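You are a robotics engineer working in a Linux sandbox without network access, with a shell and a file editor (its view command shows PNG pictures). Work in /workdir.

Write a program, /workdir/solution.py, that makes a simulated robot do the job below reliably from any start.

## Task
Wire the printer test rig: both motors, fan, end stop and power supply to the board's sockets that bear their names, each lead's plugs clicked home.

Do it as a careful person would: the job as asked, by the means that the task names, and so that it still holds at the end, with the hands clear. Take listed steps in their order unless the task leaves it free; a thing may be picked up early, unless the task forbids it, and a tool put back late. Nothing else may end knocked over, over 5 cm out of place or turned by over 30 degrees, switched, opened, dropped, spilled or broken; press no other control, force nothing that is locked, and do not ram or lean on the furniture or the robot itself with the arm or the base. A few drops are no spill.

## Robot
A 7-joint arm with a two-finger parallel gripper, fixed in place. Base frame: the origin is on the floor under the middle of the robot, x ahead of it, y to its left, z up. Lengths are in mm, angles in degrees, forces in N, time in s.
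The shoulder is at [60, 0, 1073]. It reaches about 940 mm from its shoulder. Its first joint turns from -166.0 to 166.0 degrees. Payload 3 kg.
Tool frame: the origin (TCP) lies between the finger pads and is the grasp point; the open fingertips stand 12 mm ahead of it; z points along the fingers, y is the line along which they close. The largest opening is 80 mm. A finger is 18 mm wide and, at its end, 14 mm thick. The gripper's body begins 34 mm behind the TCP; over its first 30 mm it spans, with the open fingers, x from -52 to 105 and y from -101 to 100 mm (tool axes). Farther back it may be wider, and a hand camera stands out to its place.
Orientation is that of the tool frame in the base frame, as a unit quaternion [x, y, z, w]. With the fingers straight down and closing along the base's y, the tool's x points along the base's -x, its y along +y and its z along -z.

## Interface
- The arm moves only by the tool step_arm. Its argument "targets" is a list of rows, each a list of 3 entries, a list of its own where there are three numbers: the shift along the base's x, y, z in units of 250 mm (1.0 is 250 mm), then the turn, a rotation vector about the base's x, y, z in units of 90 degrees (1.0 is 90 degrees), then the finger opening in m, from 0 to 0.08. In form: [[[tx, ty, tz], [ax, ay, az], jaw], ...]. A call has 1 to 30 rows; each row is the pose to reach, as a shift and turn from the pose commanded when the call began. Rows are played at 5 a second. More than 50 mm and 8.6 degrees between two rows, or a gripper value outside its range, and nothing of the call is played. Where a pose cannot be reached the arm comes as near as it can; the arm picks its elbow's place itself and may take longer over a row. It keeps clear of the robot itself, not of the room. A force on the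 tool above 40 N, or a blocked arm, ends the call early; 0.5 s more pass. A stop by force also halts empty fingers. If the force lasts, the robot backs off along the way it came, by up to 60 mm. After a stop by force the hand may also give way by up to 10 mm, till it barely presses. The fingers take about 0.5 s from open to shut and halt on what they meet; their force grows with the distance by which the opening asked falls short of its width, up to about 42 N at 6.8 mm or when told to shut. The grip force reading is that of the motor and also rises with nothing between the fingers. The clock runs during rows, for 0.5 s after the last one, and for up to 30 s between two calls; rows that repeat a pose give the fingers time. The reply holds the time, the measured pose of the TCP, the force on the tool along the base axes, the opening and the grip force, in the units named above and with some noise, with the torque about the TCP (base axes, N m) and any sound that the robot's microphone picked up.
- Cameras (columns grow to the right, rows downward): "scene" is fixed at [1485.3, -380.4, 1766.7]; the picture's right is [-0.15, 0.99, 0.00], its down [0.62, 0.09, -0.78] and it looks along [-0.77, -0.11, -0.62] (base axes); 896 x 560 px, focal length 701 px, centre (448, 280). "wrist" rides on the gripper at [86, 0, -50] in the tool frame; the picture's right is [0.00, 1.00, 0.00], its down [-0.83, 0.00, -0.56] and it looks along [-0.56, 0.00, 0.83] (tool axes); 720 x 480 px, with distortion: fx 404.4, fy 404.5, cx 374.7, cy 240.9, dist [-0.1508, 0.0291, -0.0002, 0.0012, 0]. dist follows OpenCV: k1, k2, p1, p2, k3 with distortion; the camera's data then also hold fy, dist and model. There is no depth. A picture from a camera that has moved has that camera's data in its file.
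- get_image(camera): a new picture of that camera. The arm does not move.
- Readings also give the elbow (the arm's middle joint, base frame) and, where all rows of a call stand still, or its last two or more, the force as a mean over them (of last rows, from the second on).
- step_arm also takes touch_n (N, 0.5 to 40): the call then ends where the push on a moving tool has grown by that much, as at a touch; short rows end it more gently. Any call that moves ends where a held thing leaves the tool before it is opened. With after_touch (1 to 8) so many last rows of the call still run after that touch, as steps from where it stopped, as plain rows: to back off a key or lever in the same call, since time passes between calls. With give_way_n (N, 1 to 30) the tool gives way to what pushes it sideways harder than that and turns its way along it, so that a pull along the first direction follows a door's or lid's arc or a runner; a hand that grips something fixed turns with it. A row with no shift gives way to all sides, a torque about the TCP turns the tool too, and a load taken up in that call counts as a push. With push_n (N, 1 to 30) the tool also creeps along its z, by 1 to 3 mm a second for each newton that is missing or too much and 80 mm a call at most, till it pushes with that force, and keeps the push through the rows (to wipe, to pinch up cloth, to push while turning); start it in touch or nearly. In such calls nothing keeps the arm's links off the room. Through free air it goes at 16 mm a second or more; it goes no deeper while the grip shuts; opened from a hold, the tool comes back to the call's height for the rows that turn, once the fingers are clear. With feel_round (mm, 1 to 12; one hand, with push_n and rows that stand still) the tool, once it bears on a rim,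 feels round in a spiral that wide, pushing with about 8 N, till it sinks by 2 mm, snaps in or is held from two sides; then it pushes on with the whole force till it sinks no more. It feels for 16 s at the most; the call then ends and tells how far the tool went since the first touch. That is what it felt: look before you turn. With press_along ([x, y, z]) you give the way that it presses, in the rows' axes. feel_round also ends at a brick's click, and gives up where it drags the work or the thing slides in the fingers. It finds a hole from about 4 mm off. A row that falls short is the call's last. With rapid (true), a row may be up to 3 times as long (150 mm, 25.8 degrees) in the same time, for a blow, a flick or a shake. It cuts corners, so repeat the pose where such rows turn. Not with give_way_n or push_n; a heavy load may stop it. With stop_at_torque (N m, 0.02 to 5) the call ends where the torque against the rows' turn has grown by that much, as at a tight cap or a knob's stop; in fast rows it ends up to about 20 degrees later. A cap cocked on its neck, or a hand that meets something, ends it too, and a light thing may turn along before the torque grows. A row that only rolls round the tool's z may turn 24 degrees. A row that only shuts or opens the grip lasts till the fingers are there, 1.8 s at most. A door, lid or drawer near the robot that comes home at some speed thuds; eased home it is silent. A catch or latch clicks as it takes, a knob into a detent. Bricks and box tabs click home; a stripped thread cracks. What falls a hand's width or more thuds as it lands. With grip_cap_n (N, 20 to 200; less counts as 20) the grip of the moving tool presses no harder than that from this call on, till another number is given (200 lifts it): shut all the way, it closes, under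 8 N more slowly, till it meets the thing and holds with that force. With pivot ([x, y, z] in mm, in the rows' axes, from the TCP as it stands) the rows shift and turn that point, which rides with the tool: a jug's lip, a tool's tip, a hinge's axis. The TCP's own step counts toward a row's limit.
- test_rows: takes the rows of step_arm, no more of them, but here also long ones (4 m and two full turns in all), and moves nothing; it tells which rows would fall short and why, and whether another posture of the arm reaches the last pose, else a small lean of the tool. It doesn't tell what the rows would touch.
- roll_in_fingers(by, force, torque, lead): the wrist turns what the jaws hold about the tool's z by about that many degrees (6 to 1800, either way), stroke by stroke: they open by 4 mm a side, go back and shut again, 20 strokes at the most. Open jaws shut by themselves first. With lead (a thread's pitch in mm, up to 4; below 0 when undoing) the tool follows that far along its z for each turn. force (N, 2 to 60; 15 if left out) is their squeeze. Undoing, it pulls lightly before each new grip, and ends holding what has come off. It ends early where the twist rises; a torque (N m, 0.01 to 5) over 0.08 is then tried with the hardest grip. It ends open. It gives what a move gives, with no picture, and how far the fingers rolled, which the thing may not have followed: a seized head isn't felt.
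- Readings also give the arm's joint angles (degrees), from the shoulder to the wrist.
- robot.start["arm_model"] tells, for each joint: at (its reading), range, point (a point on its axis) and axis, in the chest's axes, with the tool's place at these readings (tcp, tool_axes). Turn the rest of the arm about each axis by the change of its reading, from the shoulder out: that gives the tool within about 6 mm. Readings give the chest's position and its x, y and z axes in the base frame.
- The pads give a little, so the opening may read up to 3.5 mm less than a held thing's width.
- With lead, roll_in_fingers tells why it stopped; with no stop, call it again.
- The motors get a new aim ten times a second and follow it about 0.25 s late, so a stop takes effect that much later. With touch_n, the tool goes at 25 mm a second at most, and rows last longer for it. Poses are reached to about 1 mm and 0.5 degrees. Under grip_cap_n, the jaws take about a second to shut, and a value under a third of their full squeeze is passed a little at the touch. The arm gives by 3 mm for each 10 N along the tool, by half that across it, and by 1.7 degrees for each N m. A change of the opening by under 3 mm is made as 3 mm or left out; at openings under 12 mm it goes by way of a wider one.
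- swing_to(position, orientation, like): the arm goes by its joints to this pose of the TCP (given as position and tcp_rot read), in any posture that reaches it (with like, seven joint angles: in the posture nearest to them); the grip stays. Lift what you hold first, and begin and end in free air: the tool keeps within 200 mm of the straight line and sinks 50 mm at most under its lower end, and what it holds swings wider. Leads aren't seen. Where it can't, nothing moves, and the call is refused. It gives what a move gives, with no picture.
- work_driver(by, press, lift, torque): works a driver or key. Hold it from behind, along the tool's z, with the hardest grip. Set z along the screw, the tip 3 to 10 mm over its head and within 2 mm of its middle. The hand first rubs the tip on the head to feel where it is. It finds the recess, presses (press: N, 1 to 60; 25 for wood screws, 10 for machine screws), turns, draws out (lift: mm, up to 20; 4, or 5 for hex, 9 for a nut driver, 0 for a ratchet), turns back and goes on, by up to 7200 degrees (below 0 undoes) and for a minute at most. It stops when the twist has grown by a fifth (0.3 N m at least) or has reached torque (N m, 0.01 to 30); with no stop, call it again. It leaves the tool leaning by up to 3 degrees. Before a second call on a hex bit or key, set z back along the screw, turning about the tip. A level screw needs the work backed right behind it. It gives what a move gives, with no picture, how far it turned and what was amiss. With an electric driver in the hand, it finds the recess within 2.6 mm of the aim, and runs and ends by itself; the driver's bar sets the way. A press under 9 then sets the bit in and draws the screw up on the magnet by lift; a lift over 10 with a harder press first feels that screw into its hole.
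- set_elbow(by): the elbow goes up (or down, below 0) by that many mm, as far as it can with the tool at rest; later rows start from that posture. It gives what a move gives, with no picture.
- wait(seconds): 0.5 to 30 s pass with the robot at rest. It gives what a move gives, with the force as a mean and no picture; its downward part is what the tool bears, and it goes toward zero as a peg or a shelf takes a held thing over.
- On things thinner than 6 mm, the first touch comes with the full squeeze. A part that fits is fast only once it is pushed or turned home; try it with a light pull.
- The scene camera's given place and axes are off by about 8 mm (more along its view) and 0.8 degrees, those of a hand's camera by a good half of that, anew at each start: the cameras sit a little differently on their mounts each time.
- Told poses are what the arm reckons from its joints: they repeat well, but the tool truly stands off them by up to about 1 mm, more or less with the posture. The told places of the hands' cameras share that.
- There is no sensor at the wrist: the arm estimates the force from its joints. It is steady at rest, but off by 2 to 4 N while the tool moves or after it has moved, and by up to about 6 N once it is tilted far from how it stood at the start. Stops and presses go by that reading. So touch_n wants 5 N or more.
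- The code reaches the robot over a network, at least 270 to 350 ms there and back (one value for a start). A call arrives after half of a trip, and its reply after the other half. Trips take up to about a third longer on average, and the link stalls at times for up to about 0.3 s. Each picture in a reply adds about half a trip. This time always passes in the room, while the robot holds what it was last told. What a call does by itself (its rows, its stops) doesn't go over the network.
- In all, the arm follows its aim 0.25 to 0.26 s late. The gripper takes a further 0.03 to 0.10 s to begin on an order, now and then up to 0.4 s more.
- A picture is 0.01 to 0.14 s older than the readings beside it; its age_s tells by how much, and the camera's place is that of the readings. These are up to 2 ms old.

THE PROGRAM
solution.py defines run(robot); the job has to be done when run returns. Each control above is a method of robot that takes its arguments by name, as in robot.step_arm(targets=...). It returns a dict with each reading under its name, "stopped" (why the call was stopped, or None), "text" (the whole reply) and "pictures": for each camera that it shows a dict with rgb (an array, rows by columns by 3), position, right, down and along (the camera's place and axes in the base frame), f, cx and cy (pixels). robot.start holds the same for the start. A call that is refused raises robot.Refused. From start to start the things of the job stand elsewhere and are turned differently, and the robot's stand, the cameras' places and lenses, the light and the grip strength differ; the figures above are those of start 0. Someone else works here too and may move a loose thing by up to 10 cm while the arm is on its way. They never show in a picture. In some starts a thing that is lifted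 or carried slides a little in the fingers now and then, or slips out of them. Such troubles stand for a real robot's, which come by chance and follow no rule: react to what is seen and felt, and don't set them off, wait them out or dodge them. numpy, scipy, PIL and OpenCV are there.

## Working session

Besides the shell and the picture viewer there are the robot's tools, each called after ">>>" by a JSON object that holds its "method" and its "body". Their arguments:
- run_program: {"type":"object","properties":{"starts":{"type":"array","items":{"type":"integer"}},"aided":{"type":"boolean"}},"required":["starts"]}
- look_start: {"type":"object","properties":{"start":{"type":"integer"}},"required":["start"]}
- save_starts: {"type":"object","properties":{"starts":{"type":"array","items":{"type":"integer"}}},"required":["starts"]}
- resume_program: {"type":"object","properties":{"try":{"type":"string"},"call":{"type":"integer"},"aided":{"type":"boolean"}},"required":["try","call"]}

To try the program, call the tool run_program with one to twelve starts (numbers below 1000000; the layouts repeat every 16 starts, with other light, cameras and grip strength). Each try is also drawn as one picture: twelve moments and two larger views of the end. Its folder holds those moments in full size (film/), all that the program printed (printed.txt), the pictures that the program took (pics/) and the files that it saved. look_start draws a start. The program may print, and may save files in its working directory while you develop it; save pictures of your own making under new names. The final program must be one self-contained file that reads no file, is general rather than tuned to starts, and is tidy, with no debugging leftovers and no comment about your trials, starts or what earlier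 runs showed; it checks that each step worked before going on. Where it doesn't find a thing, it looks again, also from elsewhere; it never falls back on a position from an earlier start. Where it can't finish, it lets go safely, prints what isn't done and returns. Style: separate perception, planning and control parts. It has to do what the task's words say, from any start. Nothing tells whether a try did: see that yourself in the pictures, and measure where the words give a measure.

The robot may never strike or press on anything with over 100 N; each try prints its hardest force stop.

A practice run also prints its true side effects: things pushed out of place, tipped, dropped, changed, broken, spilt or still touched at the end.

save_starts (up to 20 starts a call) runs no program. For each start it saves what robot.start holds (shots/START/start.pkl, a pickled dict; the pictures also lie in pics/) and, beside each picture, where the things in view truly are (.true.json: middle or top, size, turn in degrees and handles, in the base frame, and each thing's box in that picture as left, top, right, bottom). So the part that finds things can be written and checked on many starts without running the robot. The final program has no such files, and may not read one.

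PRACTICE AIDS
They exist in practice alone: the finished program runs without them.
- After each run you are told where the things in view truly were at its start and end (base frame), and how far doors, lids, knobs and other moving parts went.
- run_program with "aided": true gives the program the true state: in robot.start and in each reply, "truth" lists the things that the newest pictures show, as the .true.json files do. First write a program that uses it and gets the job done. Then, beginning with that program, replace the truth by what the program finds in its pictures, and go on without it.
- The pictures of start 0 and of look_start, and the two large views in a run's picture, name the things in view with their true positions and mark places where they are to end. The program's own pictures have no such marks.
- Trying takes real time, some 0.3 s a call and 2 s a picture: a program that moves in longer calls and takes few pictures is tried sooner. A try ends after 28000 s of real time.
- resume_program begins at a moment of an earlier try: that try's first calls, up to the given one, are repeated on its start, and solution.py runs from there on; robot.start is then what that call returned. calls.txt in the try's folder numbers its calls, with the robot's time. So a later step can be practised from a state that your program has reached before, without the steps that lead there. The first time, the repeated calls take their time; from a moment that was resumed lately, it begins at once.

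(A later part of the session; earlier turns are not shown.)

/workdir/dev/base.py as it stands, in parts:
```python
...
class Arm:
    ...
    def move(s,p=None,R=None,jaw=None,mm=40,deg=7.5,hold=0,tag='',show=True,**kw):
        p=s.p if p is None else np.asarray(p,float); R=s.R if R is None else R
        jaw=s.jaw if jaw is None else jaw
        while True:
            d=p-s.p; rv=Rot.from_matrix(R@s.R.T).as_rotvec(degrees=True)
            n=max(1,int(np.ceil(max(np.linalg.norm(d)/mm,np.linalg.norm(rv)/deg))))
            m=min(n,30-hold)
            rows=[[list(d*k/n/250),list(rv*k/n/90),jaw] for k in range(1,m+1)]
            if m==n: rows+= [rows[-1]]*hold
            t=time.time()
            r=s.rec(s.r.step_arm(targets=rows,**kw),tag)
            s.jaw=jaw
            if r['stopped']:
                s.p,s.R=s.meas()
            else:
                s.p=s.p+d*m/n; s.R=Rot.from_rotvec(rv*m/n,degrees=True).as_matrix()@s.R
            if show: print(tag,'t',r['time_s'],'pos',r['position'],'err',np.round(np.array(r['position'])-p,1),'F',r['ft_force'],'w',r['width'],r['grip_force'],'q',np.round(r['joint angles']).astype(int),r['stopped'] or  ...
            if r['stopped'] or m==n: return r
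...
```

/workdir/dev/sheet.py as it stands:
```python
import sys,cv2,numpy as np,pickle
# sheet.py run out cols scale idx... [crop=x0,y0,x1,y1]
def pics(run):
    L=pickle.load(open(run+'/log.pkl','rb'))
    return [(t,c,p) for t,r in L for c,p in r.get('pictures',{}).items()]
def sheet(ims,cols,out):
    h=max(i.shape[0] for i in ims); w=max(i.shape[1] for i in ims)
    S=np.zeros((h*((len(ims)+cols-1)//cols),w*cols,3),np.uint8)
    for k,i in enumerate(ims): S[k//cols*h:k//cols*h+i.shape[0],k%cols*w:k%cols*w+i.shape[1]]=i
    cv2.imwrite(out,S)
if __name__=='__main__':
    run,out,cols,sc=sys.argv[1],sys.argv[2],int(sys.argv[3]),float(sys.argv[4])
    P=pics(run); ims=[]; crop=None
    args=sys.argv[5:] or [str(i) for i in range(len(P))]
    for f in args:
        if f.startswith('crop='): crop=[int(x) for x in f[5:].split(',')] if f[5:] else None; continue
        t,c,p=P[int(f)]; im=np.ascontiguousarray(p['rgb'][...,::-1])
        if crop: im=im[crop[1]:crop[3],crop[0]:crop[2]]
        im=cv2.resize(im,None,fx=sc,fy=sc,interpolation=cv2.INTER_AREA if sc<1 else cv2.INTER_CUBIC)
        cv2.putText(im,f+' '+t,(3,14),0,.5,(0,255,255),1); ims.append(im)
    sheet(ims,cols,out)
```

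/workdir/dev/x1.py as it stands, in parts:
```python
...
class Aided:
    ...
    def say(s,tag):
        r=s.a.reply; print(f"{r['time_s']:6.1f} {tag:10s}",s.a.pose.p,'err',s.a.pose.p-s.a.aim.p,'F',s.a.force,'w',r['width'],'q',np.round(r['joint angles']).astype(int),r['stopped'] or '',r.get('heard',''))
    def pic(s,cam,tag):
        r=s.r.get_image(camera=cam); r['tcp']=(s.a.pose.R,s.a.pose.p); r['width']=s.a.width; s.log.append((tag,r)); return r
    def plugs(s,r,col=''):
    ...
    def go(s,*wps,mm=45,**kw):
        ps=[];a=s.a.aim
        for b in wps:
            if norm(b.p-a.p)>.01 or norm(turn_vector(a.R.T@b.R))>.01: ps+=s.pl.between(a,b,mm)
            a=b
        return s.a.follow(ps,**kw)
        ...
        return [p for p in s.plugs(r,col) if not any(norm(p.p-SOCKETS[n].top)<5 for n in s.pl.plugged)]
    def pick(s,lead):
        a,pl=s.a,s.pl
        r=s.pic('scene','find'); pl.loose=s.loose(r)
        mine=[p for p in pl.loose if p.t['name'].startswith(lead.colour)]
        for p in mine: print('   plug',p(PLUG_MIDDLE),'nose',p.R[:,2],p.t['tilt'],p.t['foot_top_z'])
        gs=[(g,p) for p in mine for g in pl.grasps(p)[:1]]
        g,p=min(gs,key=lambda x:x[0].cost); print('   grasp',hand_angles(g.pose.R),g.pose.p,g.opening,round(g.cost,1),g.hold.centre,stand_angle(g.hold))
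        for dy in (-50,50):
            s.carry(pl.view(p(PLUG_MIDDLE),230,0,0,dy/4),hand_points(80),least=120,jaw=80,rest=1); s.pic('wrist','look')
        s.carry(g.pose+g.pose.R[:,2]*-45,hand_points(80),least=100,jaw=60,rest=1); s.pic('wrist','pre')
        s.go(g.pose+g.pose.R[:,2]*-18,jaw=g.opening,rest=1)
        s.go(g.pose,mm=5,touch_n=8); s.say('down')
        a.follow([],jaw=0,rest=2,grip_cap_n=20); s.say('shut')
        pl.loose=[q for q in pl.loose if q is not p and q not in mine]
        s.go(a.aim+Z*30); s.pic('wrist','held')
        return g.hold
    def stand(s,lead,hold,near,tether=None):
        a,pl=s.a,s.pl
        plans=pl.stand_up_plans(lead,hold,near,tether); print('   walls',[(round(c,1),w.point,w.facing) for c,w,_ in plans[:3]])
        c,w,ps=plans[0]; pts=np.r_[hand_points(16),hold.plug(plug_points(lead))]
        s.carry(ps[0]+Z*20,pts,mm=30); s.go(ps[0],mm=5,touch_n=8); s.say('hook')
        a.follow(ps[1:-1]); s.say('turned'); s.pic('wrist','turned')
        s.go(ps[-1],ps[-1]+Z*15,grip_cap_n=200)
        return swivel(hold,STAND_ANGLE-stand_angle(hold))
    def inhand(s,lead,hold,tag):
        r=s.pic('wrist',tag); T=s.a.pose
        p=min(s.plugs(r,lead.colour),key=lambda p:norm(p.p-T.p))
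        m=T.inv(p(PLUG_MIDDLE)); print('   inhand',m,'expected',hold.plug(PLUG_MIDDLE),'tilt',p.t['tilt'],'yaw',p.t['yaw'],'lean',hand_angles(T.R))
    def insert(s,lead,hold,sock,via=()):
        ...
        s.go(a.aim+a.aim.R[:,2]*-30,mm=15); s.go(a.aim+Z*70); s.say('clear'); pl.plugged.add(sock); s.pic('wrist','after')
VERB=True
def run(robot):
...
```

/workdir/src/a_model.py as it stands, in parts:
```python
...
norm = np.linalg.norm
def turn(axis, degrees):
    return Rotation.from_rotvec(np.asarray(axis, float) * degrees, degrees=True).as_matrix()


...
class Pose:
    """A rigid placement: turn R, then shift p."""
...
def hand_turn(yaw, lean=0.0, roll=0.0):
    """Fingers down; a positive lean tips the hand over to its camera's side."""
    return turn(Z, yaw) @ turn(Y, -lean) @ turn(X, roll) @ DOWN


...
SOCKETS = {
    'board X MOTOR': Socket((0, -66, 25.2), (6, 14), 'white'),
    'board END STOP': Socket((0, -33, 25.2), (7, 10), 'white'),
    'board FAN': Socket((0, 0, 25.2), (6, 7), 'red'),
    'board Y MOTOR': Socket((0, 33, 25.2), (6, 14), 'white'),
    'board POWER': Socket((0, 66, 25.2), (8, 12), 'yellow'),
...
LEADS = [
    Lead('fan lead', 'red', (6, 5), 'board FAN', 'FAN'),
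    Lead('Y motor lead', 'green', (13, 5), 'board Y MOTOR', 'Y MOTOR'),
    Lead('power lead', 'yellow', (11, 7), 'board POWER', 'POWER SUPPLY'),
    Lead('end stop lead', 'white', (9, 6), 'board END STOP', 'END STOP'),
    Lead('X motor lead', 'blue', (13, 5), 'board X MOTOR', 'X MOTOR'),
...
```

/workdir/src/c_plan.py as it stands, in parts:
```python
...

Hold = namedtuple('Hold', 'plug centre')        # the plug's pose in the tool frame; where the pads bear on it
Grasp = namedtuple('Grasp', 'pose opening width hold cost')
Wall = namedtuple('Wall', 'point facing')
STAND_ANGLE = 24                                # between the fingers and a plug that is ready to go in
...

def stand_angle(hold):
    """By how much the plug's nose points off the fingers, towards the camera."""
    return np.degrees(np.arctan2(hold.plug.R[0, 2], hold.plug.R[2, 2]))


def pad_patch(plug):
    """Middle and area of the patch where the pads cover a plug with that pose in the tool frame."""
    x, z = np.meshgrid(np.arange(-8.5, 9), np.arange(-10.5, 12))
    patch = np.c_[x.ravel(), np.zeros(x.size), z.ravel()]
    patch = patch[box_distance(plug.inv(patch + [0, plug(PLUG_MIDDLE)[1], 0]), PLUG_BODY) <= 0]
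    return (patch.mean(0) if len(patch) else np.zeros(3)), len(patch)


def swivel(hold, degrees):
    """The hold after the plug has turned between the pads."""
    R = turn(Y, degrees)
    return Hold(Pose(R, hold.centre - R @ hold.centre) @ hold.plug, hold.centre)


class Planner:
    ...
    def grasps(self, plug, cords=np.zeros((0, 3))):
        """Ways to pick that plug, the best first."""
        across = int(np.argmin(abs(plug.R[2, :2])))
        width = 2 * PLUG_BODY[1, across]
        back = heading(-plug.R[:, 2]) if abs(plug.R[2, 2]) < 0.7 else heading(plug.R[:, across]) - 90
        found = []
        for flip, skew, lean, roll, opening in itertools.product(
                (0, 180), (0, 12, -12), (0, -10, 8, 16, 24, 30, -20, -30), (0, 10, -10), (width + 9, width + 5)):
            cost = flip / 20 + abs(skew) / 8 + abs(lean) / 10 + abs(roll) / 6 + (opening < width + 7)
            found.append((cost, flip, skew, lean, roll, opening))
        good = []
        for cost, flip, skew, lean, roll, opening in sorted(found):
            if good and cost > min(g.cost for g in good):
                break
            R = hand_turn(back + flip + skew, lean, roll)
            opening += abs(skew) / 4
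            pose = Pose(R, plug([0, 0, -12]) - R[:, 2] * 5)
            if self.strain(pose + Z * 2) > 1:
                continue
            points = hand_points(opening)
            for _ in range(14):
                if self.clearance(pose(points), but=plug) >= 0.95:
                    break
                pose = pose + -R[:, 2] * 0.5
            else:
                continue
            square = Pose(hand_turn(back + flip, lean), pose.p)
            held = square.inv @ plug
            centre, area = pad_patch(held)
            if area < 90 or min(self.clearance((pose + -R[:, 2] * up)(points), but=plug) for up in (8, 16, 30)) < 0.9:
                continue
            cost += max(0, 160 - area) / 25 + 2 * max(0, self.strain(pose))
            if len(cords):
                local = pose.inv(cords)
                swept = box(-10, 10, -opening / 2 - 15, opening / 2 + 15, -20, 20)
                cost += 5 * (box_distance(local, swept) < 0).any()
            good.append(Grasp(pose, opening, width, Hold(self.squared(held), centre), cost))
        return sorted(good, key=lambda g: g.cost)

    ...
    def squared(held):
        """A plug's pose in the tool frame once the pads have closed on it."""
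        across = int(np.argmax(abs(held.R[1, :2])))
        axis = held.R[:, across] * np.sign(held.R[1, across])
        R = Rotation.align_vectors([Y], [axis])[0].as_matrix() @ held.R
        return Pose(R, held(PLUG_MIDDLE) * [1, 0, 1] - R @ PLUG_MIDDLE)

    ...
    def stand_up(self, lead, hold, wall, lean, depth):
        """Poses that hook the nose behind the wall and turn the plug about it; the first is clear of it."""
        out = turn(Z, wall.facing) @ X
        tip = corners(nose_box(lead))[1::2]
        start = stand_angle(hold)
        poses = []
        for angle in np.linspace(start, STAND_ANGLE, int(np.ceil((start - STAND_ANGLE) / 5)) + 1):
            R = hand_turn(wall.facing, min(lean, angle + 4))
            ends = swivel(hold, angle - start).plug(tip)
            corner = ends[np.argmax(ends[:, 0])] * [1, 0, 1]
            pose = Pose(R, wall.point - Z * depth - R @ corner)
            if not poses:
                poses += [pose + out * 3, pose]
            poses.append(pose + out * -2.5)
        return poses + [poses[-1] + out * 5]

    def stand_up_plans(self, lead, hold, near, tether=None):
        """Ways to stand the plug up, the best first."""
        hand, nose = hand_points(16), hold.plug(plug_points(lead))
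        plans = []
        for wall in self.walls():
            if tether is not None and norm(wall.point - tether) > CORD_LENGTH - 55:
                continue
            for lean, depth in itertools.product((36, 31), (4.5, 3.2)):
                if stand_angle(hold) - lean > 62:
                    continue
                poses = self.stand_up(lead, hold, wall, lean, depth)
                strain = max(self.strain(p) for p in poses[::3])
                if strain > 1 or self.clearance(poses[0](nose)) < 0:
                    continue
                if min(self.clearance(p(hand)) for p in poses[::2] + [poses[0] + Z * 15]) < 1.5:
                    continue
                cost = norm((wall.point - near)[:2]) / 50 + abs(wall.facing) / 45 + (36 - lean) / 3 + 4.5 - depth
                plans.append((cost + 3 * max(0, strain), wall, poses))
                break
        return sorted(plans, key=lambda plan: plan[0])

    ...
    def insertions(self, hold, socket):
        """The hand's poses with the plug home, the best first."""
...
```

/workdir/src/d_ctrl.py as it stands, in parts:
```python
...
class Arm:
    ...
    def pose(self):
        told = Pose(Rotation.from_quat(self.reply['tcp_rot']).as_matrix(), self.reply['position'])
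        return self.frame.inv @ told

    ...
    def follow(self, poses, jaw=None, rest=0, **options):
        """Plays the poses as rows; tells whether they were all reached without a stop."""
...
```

View /workdir/v/a.png

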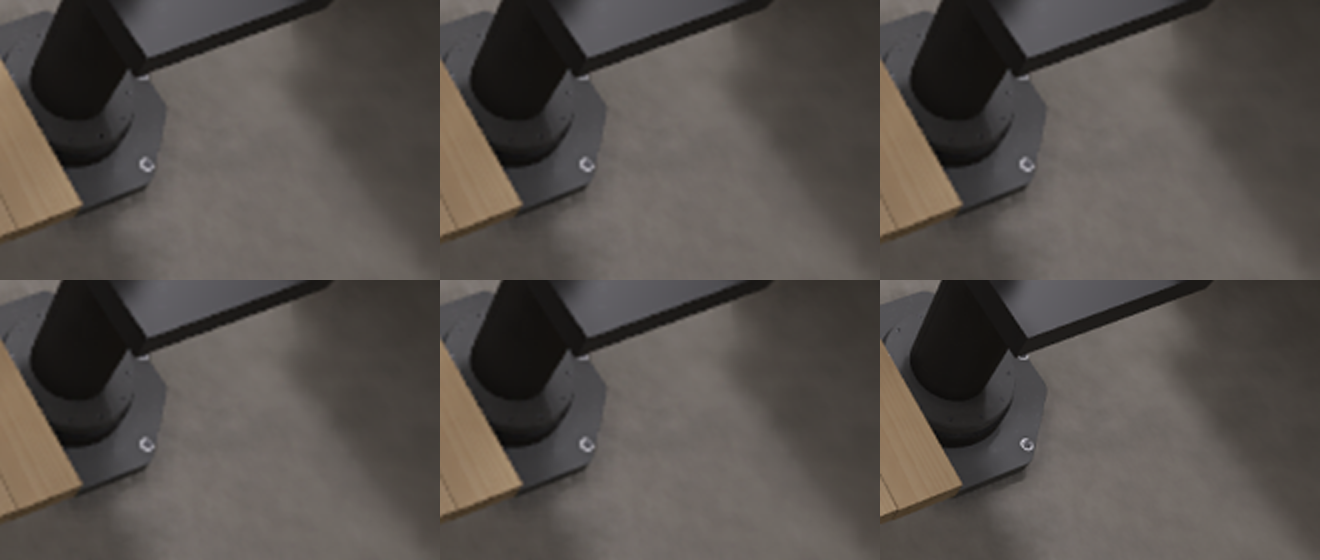

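```bash
cd /workdir && python3 dev/sheet.py runs/009_start4 v/a.png 1 3 crop=380,260,680,540 9; python3 - <<'E'
import pickle
L=pickle.load(open('/workdir/runs/009_start4/log.pkl','rb'))
for t,r in L:
    print(t,[ (x['centre'],x.get('corners') or (x['yaw'],x['tilt'])) for x in r['truth'] if x['name'].startswith('red')])
E
tail -12 runs/009_start4/calls.txt | cut -c1-200; grep -o "grip_force[^,]*" runs/009_start4/printed.txt | head
```

```text
find [([613.0, 216.0, 883.0], [[654.0, 225.0, 882.0], [561.0, 252.0, 885.0], [551.0, 205.0, 885.0], [647.0, 188.0, 882.0]]), ([547.0, 255.0, 885.0], (-103.0, 90)), ([536.0, 208.0, 885.0], (-103.0, 90))]
look [([613.0, 216.0, 883.0], [[654.0, 225.0, 882.0], [561.0, 252.0, 885.0], [551.0, 205.0, 885.0], [647.0, 188.0, 882.0]]), ([547.0, 255.0, 885.0], (-103.0, 90)), ([536.0, 208.0, 885.0], (-103.0, 90))]
look [([613.0, 216.0, 883.0], [[654.0, 225.0, 882.0], [561.0, 252.0, 885.0], [551.0, 205.0, 885.0], [647.0, 188.0, 882.0]]), ([547.0, 255.0, 885.0], (-103.0, 90)), ([536.0, 208.0, 885.0], (-103.0, 90))]
pre [([613.0, 216.0, 883.0], [[654.0, 225.0, 882.0], [561.0, 252.0, 885.0], [551.0, 205.0, 885.0], [647.0, 188.0, 882.0]]), ([547.0, 255.0, 885.0], (-103.0, 90)), ([536.0, 208.0, 885.0], (-103.0, 90))]
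held [([612.0, 217.0, 893.0], [[652.0, 228.0, 891.0], [561.0, 251.0, 916.0], [551.0, 205.0, 885.0], [648.0, 192.0, 882.0]]), ([547.0, 254.0, 916.0], (-103.0, 90)), ([536.0, 208.0, 885.0], (-103.0, 90))]
turned [([597.0, 149.0, 956.0], [[639.0, 146.0, 967.0], [557.0, 177.0, 899.0], [547.0, 128.0, 958.0], [638.0, 144.0, 959.0]]), ([545.0, 128.0, 943.0], (-90.0, 11)), ([546.0, 184.0, 891.0], (-30.0, 59))]
hover [([539.0, 85.0, 963.0], [[552.0, 173.0, 906.0], [552.0, 173.0, 906.0], [520.0, -5.0, 947.0], [530.0, -2.0, 966.0]]), ([517.0, -5.0, 933.0], (-91.0, 16)), ([551.0, 181.0, 895.0], (102.0, 37))]
in [([528.0, 85.0, 954.0], [[554.0, 173.0, 907.0], [554.0, 173.0, 907.0], [515.0, -5.0, 929.0], [517.0, -4.0, 942.0]]), ([514.0, -5.0, 915.0], (-90.0, 4)), ([555.0, 181.0, 895.0], (115.0, 36))]
after [([528.0, 85.0, 954.0], [[554.0, 173.0, 907.0], [554.0, 173.0, 907.0], [515.0, -5.0, 929.0], [517.0, -4.0, 942.0]]), ([514.0, -5.0, 915.0], (-90.0, 4)), ([555.0, 181.0, 895.0], (115.0, 36))]
find [([528.0, 85.0, 954.0], [[554.0, 173.0, 907.0], [554.0, 173.0, 907.0], [515.0, -5.0, 929.0], [517.0, -4.0, 942.0]]), ([514.0, -5.0, 915.0], (-90.0, 4)), ([555.0, 181.0, 895.0], (115.0, 36))]
19 29.5 s step_arm
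20 31.0 s step_arm
21 32.6 s step_arm
22 32.9 s get_image
23 34.5 s step_arm
24 42.0 s step_arm
25 42.4 s get_image
26 44.1 s step_arm
27 45.6 s step_arm
28 46.8 s step_arm
29 47.2 s get_image
30 47.7 s get_image
```

View /workdir/v/a.png

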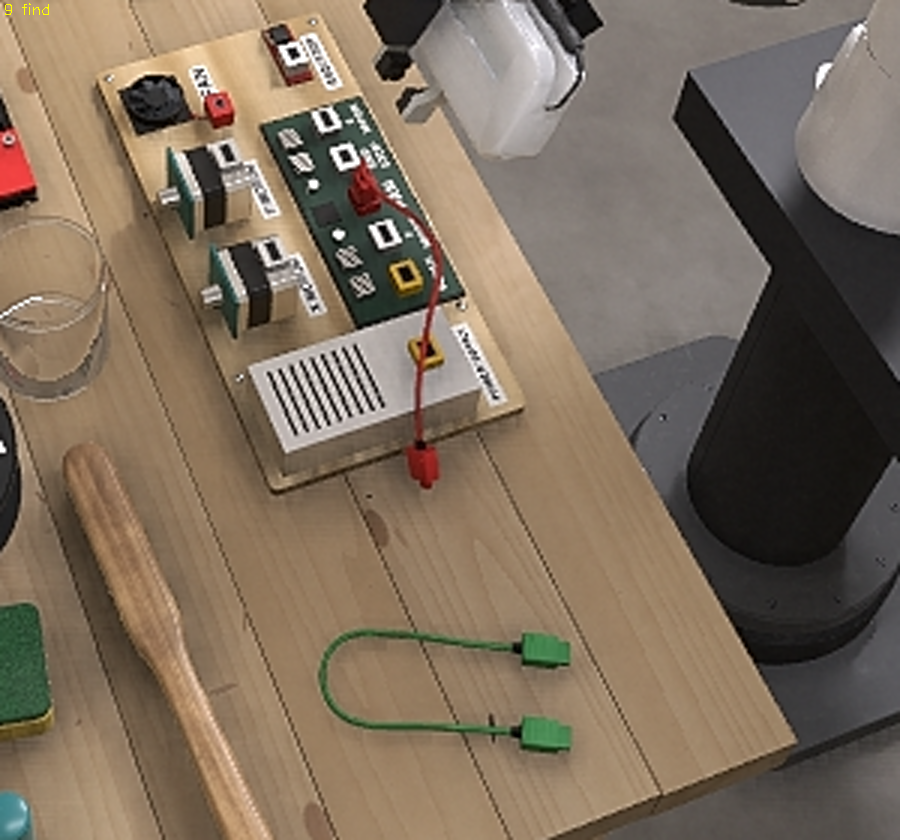

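```bash
cd /workdir && python3 - <<'E'
import re
s=open('src/c_plan.py').read()
s=s.replace("Hold = namedtuple('Hold', 'plug centre')        # the plug's pose in the tool frame; where the pads bear on it\n","")
s=s.replace("""def stand_angle(hold):
    \"\"\"By how much the plug's nose points off the fingers, towards the camera.\"\"\"
    return np.degrees(np.arctan2(hold.plug.R[0, 2], hold.plug.R[2, 2]))
""","""def stand_angle(held):
    \"\"\"By how much the nose of a plug with that pose in the tool frame points off the fingers, camera-wards.\"\"\"
    return np.degrees(np.arctan2(held.R[0, 2], held.R[2, 2]))
""")
s=s.replace("""def swivel(hold, degrees):
    \"\"\"The hold after the plug has turned between the pads.\"\"\"
    R = turn(Y, degrees)
    return Hold(Pose(R, hold.centre - R @ hold.centre) @ hold.plug, hold.centre)
""","""def swivel(held, degrees):
    \"\"\"A held plug after a small turn by a push on its nose: it turns about a point behind the pads' patch.\"\"\"
    R = turn(Y, degrees)
    centre = pad_patch(held)[0] - held.R[:, 2] * 2
    return Pose(R, centre - R @ centre) @ held
""")
s=s.replace("Hold(self.squared(held), centre)","self.squared(held)").replace("centre, area = pad_patch(held)","area = pad_patch(held)[1]")
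s=s.replace("plug([0, 0, -12]) - R","plug([0, 0, -13]) - R")
s=s.replace("""        start = stand_angle(hold)
        poses = []
        for angle in np.linspace(start, STAND_ANGLE, int(np.ceil((start - STAND_ANGLE) / 5)) + 1):
            R = hand_turn(wall.facing, min(lean, angle + 4))
            ends = swivel(hold, angle - start).plug(tip)
""","""        start, end = stand_angle(hold), STAND_ANGLE - 6
        poses = []
        for angle in np.linspace(start, end, int(np.ceil((start - end) / 6)) + 1):
            R = hand_turn(wall.facing, min(lean, angle + 10))
            hold = swivel(hold, angle - stand_angle(hold))
            ends = hold(tip)
""")
s=s.replace("return poses + [poses[-1] + out * 5]","return poses + [poses[-1] + out * 5], swivel(hold, 6)")
s=s.replace("poses = self.stand_up(lead, hold, wall, lean, depth)","poses, stood = self.stand_up(lead, hold, wall, lean, depth)").replace("wall, poses))","wall, poses, stood))")
s=s.replace("hold.plug","hold")
open('src/c_plan.py','w').write(s)
s=open('dev/x1.py').read()
s=s.replace("hold.plug","hold").replace("g.hold.centre,","").replace("for c,w,_ in plans","for c,w,*_ in plans").replace("c,w,ps=plans[0]","c,w,ps,stood=plans[0]").replace("return swivel(hold,STAND_ANGLE-stand_angle(hold))","return stood")
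s=s.replace("r['width'],'q'","r['width'],r['grip_force'],'q'").replace("def pick(s,lead):","def pick(s,lead,side=0):").replace("        for p in mine: print","        if side: mine2=mine; mine=[max(mine,key=lambda p:p.p[1]*side)]\n        for p in mine: print").replace("q is not p and q not in mine","not q.t['name'].startswith(lead.colour)")
s=s[:s.index("VERB=True")]
open('dev/x1.py','w').write(s)
E
cat > dev/x2.py <<'E'
VERB=False
def park(s,lead,h,sock,spot,z):
    a,pl=s.a,s.pl
    home=pl.insertions(h,sock)[0]; off=home.p-SOCKETS[sock].top
    side=np.sign(spot[1]-SOCKETS[sock].top[1])
    s.go(Pose(a.aim.R,[*a.aim.p[:2],290]),mm=30)
    top=Pose(home.R,[spot[0],spot[1]-side*30,290]); s.go(top,mm=25,rest=8)
    def rep(tag):
        r=s.pic('scene',tag); p=max(s.plugs(r,lead.colour),key=lambda p:norm(p.p-a.pose.p)); hh=p.t['foot_top_z']
        print('  ',tag,'tip',p([0,0,7]),'rel',p([0,0,7])-a.pose.p,'nose',np.round(p.R[:,2]*10),'tilt',p.t['tilt'],'h',hh[1]-hh[0])
    rep('hang')
    low=top+Z*(z+205-290); s.go(low,mm=15); 
    d=home+Z*9; n=14
    ps=[Pose(home.R,[*(low.p[:2]+(d.p-low.p)[:2]*np.sin(k/n*np.pi/2)),d.p[2]+(low.p-d.p)[2]*np.cos(k/n*np.pi/2)]) for k in range(1,n+1)]
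    a.follow(ps,rest=6); rep(f'{sock} {spot}')
def run(robot):
    s=Aided(robot,[513.8,-3.9,880])
    try:
        lead=LEADS[0]
        h=s.pick(lead,-1); h=s.stand(lead,h,np.array([0,150,0])); s.inhand(lead,h,'stood'); s.say('stood')
        for sock,spot,z in [('board POWER',(0,220),0),('board POWER',(70,133),41),('board Y MOTOR',(70,133),41),('board Y MOTOR',(-20,200),0),('board FAN',(70,133),41),('board FAN',(-25,130),9),('POWER SUPPLY',(19,240),0),('POWER SUPPLY',(-20,310),0),('X MOTOR',(83,215),0)]:
            park(s,lead,h,sock,spot,z)
        s.go(s.a.aim+Z*100); s.insert(lead,h,'board FAN')
    finally:
        pickle.dump(s.log,open('log.pkl','wb'))
E
cat src/a_model.py src/c_plan.py src/d_ctrl.py dev/x1.py dev/x2.py > solution.py; python3 -c "exec(open('solution.py').read())"
```

```text
(no output)
```

>>> {"method": "run_program", "body": {"starts": [4], "aided": true}}

```text
start 4: the program crashed; ended at 17 s after 12 calls; force stops 0; side effects: rig red lead b is still touched; picture: runs/010_start4/film.png
truly, at the start (base frame, mm): green motor lead middle [614.0, 295.0, 883.0]; green plug middle [559.0, 349.0, 885.0], turned -117.0 degrees; green plug middle [538.0, 307.0, 885.0], turned -117.0 degrees; red fan lead middle [613.0, 216.0, 883.0]; red plug middle [547.0, 255.0, 885.0], turned -103.0 degrees; red plug middle [536.0, 208.0, 885.0], turned -103.0 degrees; yellow power lead middle [556.0, -276.0, 883.0]; yellow plug middle [481.0, -259.0, 885.0], turned -85.0 degrees; yellow plug middle [485.0, -306.0, 885.0], turned -85.0 degrees; white switch lead middle [629.0, -308.0, 883.0]; white plug middle [553.0, -319.0, 885.0], turned -64.0 degrees; white plug middle [573.0, -362.0, 885.0], turned -64.0 degrees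; blue motor lead middle [630.0, -462.0, 883.0]; blue plug middle [570.0, -415.0, 885.0], turned -110.0 degrees; blue plug middle [553.0, -460.0, 885.0], turned -110.0 degrees; glass wash jar middle [740.0, 20.0, 925.0], turned -90.0 degrees
truly, at the end (base frame, mm): green motor lead middle [614.0, 295.0, 883.0]; green plug middle [559.0, 349.0, 885.0], turned -117.0 degrees; green plug middle [538.0, 307.0, 885.0], turned -117.0 degrees; red fan lead middle [611.0, 213.0, 892.0]; red plug middle [547.0, 255.0, 885.0], turned -103.0 degrees; red plug middle [537.0, 207.0, 916.0], turned -104.0 degrees; yellow power lead middle [556.0, -276.0, 883.0]; yellow plug middle [481.0, -259.0, 885.0], turned -85.0 degrees; yellow plug middle [485.0, -306.0, 885.0], turned -85.0 degrees; white switch lead middle [629.0, -308.0, 883.0]; white plug middle [553.0, -319.0, 885.0], turned -64.0 degrees; white plug middle [573.0, -362.0, 885.0], turned -64.0 degrees; blue motor lead middle [630.0, -462.0, 883.0]; blue plug middle [570.0, -415.0, 885.0], turned -110.0 degrees; blue plug middle [553.0, -460.0, 885.0], turned -110.0 degrees; wire brush middle [740.0, 240.0, 900.0], turned -87.0 degrees
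   plug [ 22.7 211.8   5.5] nose [-1.   0.2 -0. ] 90 [880.0, 891.0]
   grasp [-13.  16.  -0.] [ 22.7 211.8  16.1] 25.0 3.4 106.0
  13.4 down       [ 22.5 211.5  16.3] err [-0.2 -0.3  0.2] F [-0.4  0.8  0.1] w 25.1 0.1 q [  1  10  21 140 -36  22  67]  
  15.2 shut       [ 22.5 211.4  16.4] err [-0.2 -0.4  0.3] F [-0.4  0.8  0.2] w 15.4 18.0 q [  1  10  21 140 -36  22  67]  
   walls []
Traceback (most recent call last):
  File "solution.py", line 550, in run
    h=s.pick(lead,-1); h=s.stand(lead,h,np.array([0,150,0])); s.inhand(lead,h,'stood'); s.say('stood')
                         ~~~~~~~^^^^^^^^^^^^^^^^^^^^^^^^^^^^
  File "solution.py", line 512, in stand
    c,w,ps,stood=plans[0]; pts=np.r_[hand_points(16),hold(plug_points(lead))]
                 ~~~~~^^^
IndexError: list index out of range
```

```bash
cd /workdir && sed -i 's|abs(lean) / 10 + abs(roll)|max(lean / 4, -lean / 15) + abs(roll)|; s|itertools.product((36, 31), (4.5, 3.2))|itertools.product((36, 31, 46), (4.5, 3.2))|; s|(36 - lean) / 3|abs(36 - lean) / 3|' src/c_plan.py && cat src/a_model.py src/c_plan.py src/d_ctrl.py dev/x1.py dev/x2.py > solution.py
```

```text
(no output)
```

>>> {"method": "run_program", "body": {"starts": [4], "aided": true}}

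```text
start 4: the program ran to its end; ended at 173 s after 82 calls; force stops 1, the hardest at 41 N; side effects: none; picture: runs/011_start4/film.png
truly, at the start (base frame, mm): green motor lead middle [614.0, 295.0, 883.0]; green plug middle [559.0, 349.0, 885.0], turned -117.0 degrees; green plug middle [538.0, 307.0, 885.0], turned -117.0 degrees; red fan lead middle [613.0, 216.0, 883.0]; red plug middle [547.0, 255.0, 885.0], turned -103.0 degrees; red plug middle [536.0, 208.0, 885.0], turned -103.0 degrees; yellow power lead middle [556.0, -276.0, 883.0]; yellow plug middle [481.0, -259.0, 885.0], turned -85.0 degrees; yellow plug middle [485.0, -306.0, 885.0], turned -85.0 degrees; white switch lead middle [629.0, -308.0, 883.0]; white plug middle [553.0, -319.0, 885.0], turned -64.0 degrees; white plug middle [573.0, -362.0, 885.0], turned -64.0 degrees; blue motor lead middle [630.0, -462.0, 883.0]; blue plug middle [570.0, -415.0, 885.0], turned -110.0 degrees; blue plug middle [553.0, -460.0, 885.0], turned -110.0 degrees; glass wash jar middle [740.0, 20.0, 925.0], turned -90.0 degrees
truly, at the end (base frame, mm): green motor lead middle [614.0, 295.0, 883.0]; green plug middle [559.0, 349.0, 885.0], turned -117.0 degrees; green plug middle [538.0, 307.0, 885.0], turned -117.0 degrees; red fan lead middle [575.0, 85.0, 922.0]; red plug middle [598.0, 182.0, 892.0], turned -141.0 degrees; red plug middle [533.0, 7.0, 900.0], turned -113.0 degrees; yellow power lead middle [556.0, -276.0, 883.0]; yellow plug middle [481.0, -259.0, 885.0], turned -85.0 degrees; yellow plug middle [485.0, -306.0, 885.0], turned -85.0 degrees; white switch lead middle [629.0, -308.0, 883.0]; white plug middle [553.0, -319.0, 885.0], turned -64.0 degrees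; white plug middle [573.0, -362.0, 885.0], turned -64.0 degrees; blue motor lead middle [630.0, -462.0, 883.0]; blue plug middle [570.0, -415.0, 885.0], turned -110.0 degrees; blue plug middle [553.0, -460.0, 885.0], turned -110.0 degrees; glass wash jar middle [740.0, 20.0, 925.0], turned -90.0 degrees
1.2 -0.7] w 15.4 19.3 q [  4  -7   8 153 -35   8  46]  
   hang tip [  6.2 216.6  88.1] rel [   6.2   26.9 -201.9] nose [ -1.  -0. -10.] tilt 7 h 35.0
   board POWER (0, 220) tip [ 10.4 199.4   5.5] rel [ 19.5 133.1 -51.5] nose [-7. -8. -0.] tilt 90 h 11.0
   hang tip [ 71.8 129.6  85.1] rel [   1.2   26.7 -204.7] nose [ -1.  -0. -10.] tilt 5 h 35.0
   board POWER (70, 133) tip [ 66.6 118.6  48.5] rel [75.8 53.3 -8.3] nose [  1. -10.  -1.] tilt 83 h 20.0
   hang tip [ 83.  132.3  84.2] rel [  12.9   29.8 -205.7] nose [ -1.  -0. -10.] tilt 8 h 36.0
   board Y MOTOR (70, 133) tip [ 47.3 125.4  50.5] rel [56.7 92.3 -6.3] nose [-10.  -3.  -0.] tilt 90 h 20.0
   hang tip [-30.4 200.7  83. ] rel [ -10.8   30.7 -207.3] nose [ -0.  -0. -10.] tilt 2 h 33.0
   board Y MOTOR (-20, 200) tip [-24.7 170.1   6.5] rel [-15.8 137.4 -50.1] nose [-4. -9. -1.] tilt 83 h 19.0
   hang tip [ 74.5 124.5  81.1] rel [   4.2   21.5 -208.8] nose [ -1.  -0. -10.] tilt 6 h 35.0
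   board FAN (70, 133) tip [ 47.  110.8  51.5] rel [ 56.4 110.7  -5. ] nose [-9. -4.  1.] tilt 97 h 19.0
   hang tip [-15.8 119.4  79.1] rel [   9.1   19.7 -211. ] nose [ -1.  -0. -10.] tilt 7 h 35.0
   board FAN (-25, 130) tip [-34.7 103.4  14.5] rel [-25.7 103.2 -42.5] nose [-7. -7. -0.] tilt 90 h 11.0
   hang tip [ 30.2 220.4  80.6] rel [  11.1   11.2 -209. ] nose [ -2.  -1. -10.] tilt 15 h 37.0
   POWER SUPPLY (19, 240) tip [ 13.4 209.5   8.5] rel [  3.2  76.6 -72.9] nose [-8. -6. -0.] tilt 90 h 16.0
   hang tip [ -7.5 307.5  79.5] rel [  12.4   27.8 -210.2] nose [ -2.  -1. -10.] tilt 14 h 36.0
   POWER SUPPLY (-20, 310) tip [ -5.9 254.2   5.5] rel [-16.  121.2 -75.9] nose [ -3. -10.  -0.] tilt 90 h 11.0
   hang tip [ 91.7 204.6  79.4] rel [   8.8   19.8 -210.2] nose [ -2.  -1. -10.] tilt 13 h 36.0
   X MOTOR (83, 215) tip [ 83.9 179.6   2.3] rel [ 10.  138.1 -89.1] nose [-7. -5. -4.] tilt 64 h 24.0
   inhand [-6.6 -0.9 18.2] expected [-3.3 -0.  15.2] tilt 11 yaw -90.0 lean [ 0.2 24.   0.1]
 167.3 felt       [ 1.5 -1.  40.4] err [0. 0. 0.] F [ 1.   2.  12.3] w 14.7 31.2 q [ 39  -2 -42 163  -6 -11   3] stopped in row 3: the force on the tool passed its limit at 41 N (the readings are from after the stop); the commanded pose is now the measured one 
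    [10.7 -1.  -7.3] 
 169.9 open       [ 1.3 -1.6 40.3] err [-0.2 -0.6 -0.1] F [-6.4  3.5  5.6] w 20.0 0.0 q [ 38  -2 -40 163  -3 -11   0]  
 172.6 clear      [-13.5  -1.9 136. ] err [-0.  -0.3 -0.4] F [-0.1  0.2 -0.8] w 20.7 0.0 q [  0 -23   0 163   7  10  -6]
```

```bash
cd /workdir; head -12 runs/011_start4/printed.txt | cut -c1-220; python3 - <<'E'
import sys; sys.path.insert(0,'dev')
from sheet import *
P=pics('runs/011_start4'); print([(i,t) for i,(t,c,p) in enumerate(P)])
E
python3 dev/sheet.py runs/011_start4 v/a.png 5 1.4 crop=400,290,630,520 7 8 10 12 14 16 18 20 22 24; python3 dev/sheet.py runs/011_start4 v/b.png 4 1.3 crop=220,220,530,480 4 5 6 25
```

```text
   plug [ 22.7 211.8   5.5] nose [-1.   0.2 -0. ] 90 [880.0, 891.0]
   grasp [-25.   8.   0.] [ 24.2 211.8  16.4] 28.0 5.6 98.0
  16.0 down       [ 24.6 211.5  16.3] err [ 0.4 -0.3 -0.1] F [0.  0.1 0. ] w 28.1 0.0 q [  4  11  19 136 -19  30  64]  
  18.0 shut       [ 24.6 211.5  16.5] err [ 0.4 -0.3  0.1] F [-0.2  0.2  0.3] w 15.4 19.6 q [  4  11  19 136 -19  30  64]  
   walls [(np.float64(0.6), array([ 27.2, 133. ,  50. ]), 0), (np.float64(2.3), array([  7., 164.,  41.]), 90), (np.float64(2.4), array([ 19.2, 142.5,  50. ]), 90)]
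  24.6 hook       [ 40.6 132.7  66.4] err [ 0.4 -0.3  0.4] F [ 0.3  1.1 -0.2] w 15.4 19.7 q [ -6   2  12 142 -94   4  99]  
  28.8 turned     [ 14.1 132.5  74.1] err [ 0.8 -0.5 -0.1] F [ 2.3 -0.3  0.3] w 15.4 19.5 q [  1  -5  10 153 -45   6  54]  
   inhand [-6.2 -1.2 14.7] expected [-3.3 -0.  15.2] tilt 9 yaw -90.0 lean [ 0.  27.9  0. ]
  30.6 stood      [ 17.9 133.1  89.1] err [-0.4  0.1 -0.1] F [ 0.5  1.2 -0.7] w 15.4 19.3 q [  4  -7   8 153 -35   8  46]  
   hang tip [  6.2 216.6  88.1] rel [   6.2   26.9 -201.9] nose [ -1.  -0. -10.] tilt 7 h 35.0
   board POWER (0, 220) tip [ 10.4 199.4   5.5] rel [ 19.5 133.1 -51.5] nose [-7. -8. -0.] tilt 90 h 11.0
   hang tip [ 71.8 129.6  85.1] rel [   1.2   26.7 -204.7] nose [ -1.  -0. -10.] tilt 5 h 35.0
[(0, 'find'), (1, 'look'), (2, 'look'), (3, 'pre'), (4, 'held'), (5, 'turned'), (6, 'stood'), (7, 'hang'), (8, 'board POWER (0, 220)'), (9, 'hang'), (10, 'board POWER (70, 133)'), (11, 'hang'), (12, 'board Y MOTOR (70, 133)'), (13, 'hang'), (14, 'board Y MOTOR (-20, 200)'), (15, 'hang'), (16, 'board FAN (70, 133)'), (17, 'hang'), (18, 'board FAN (-25, 130)'), (19, 'hang'), (20, 'POWER SUPPLY (19, 240)'), (21, 'hang'), (22, 'POWER SUPPLY (-20, 310)'), (23, 'hang'), (24, 'X MOTOR (83, 215)'), (25, 'hover'), (26, 'in'), (27, 'after')]
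```

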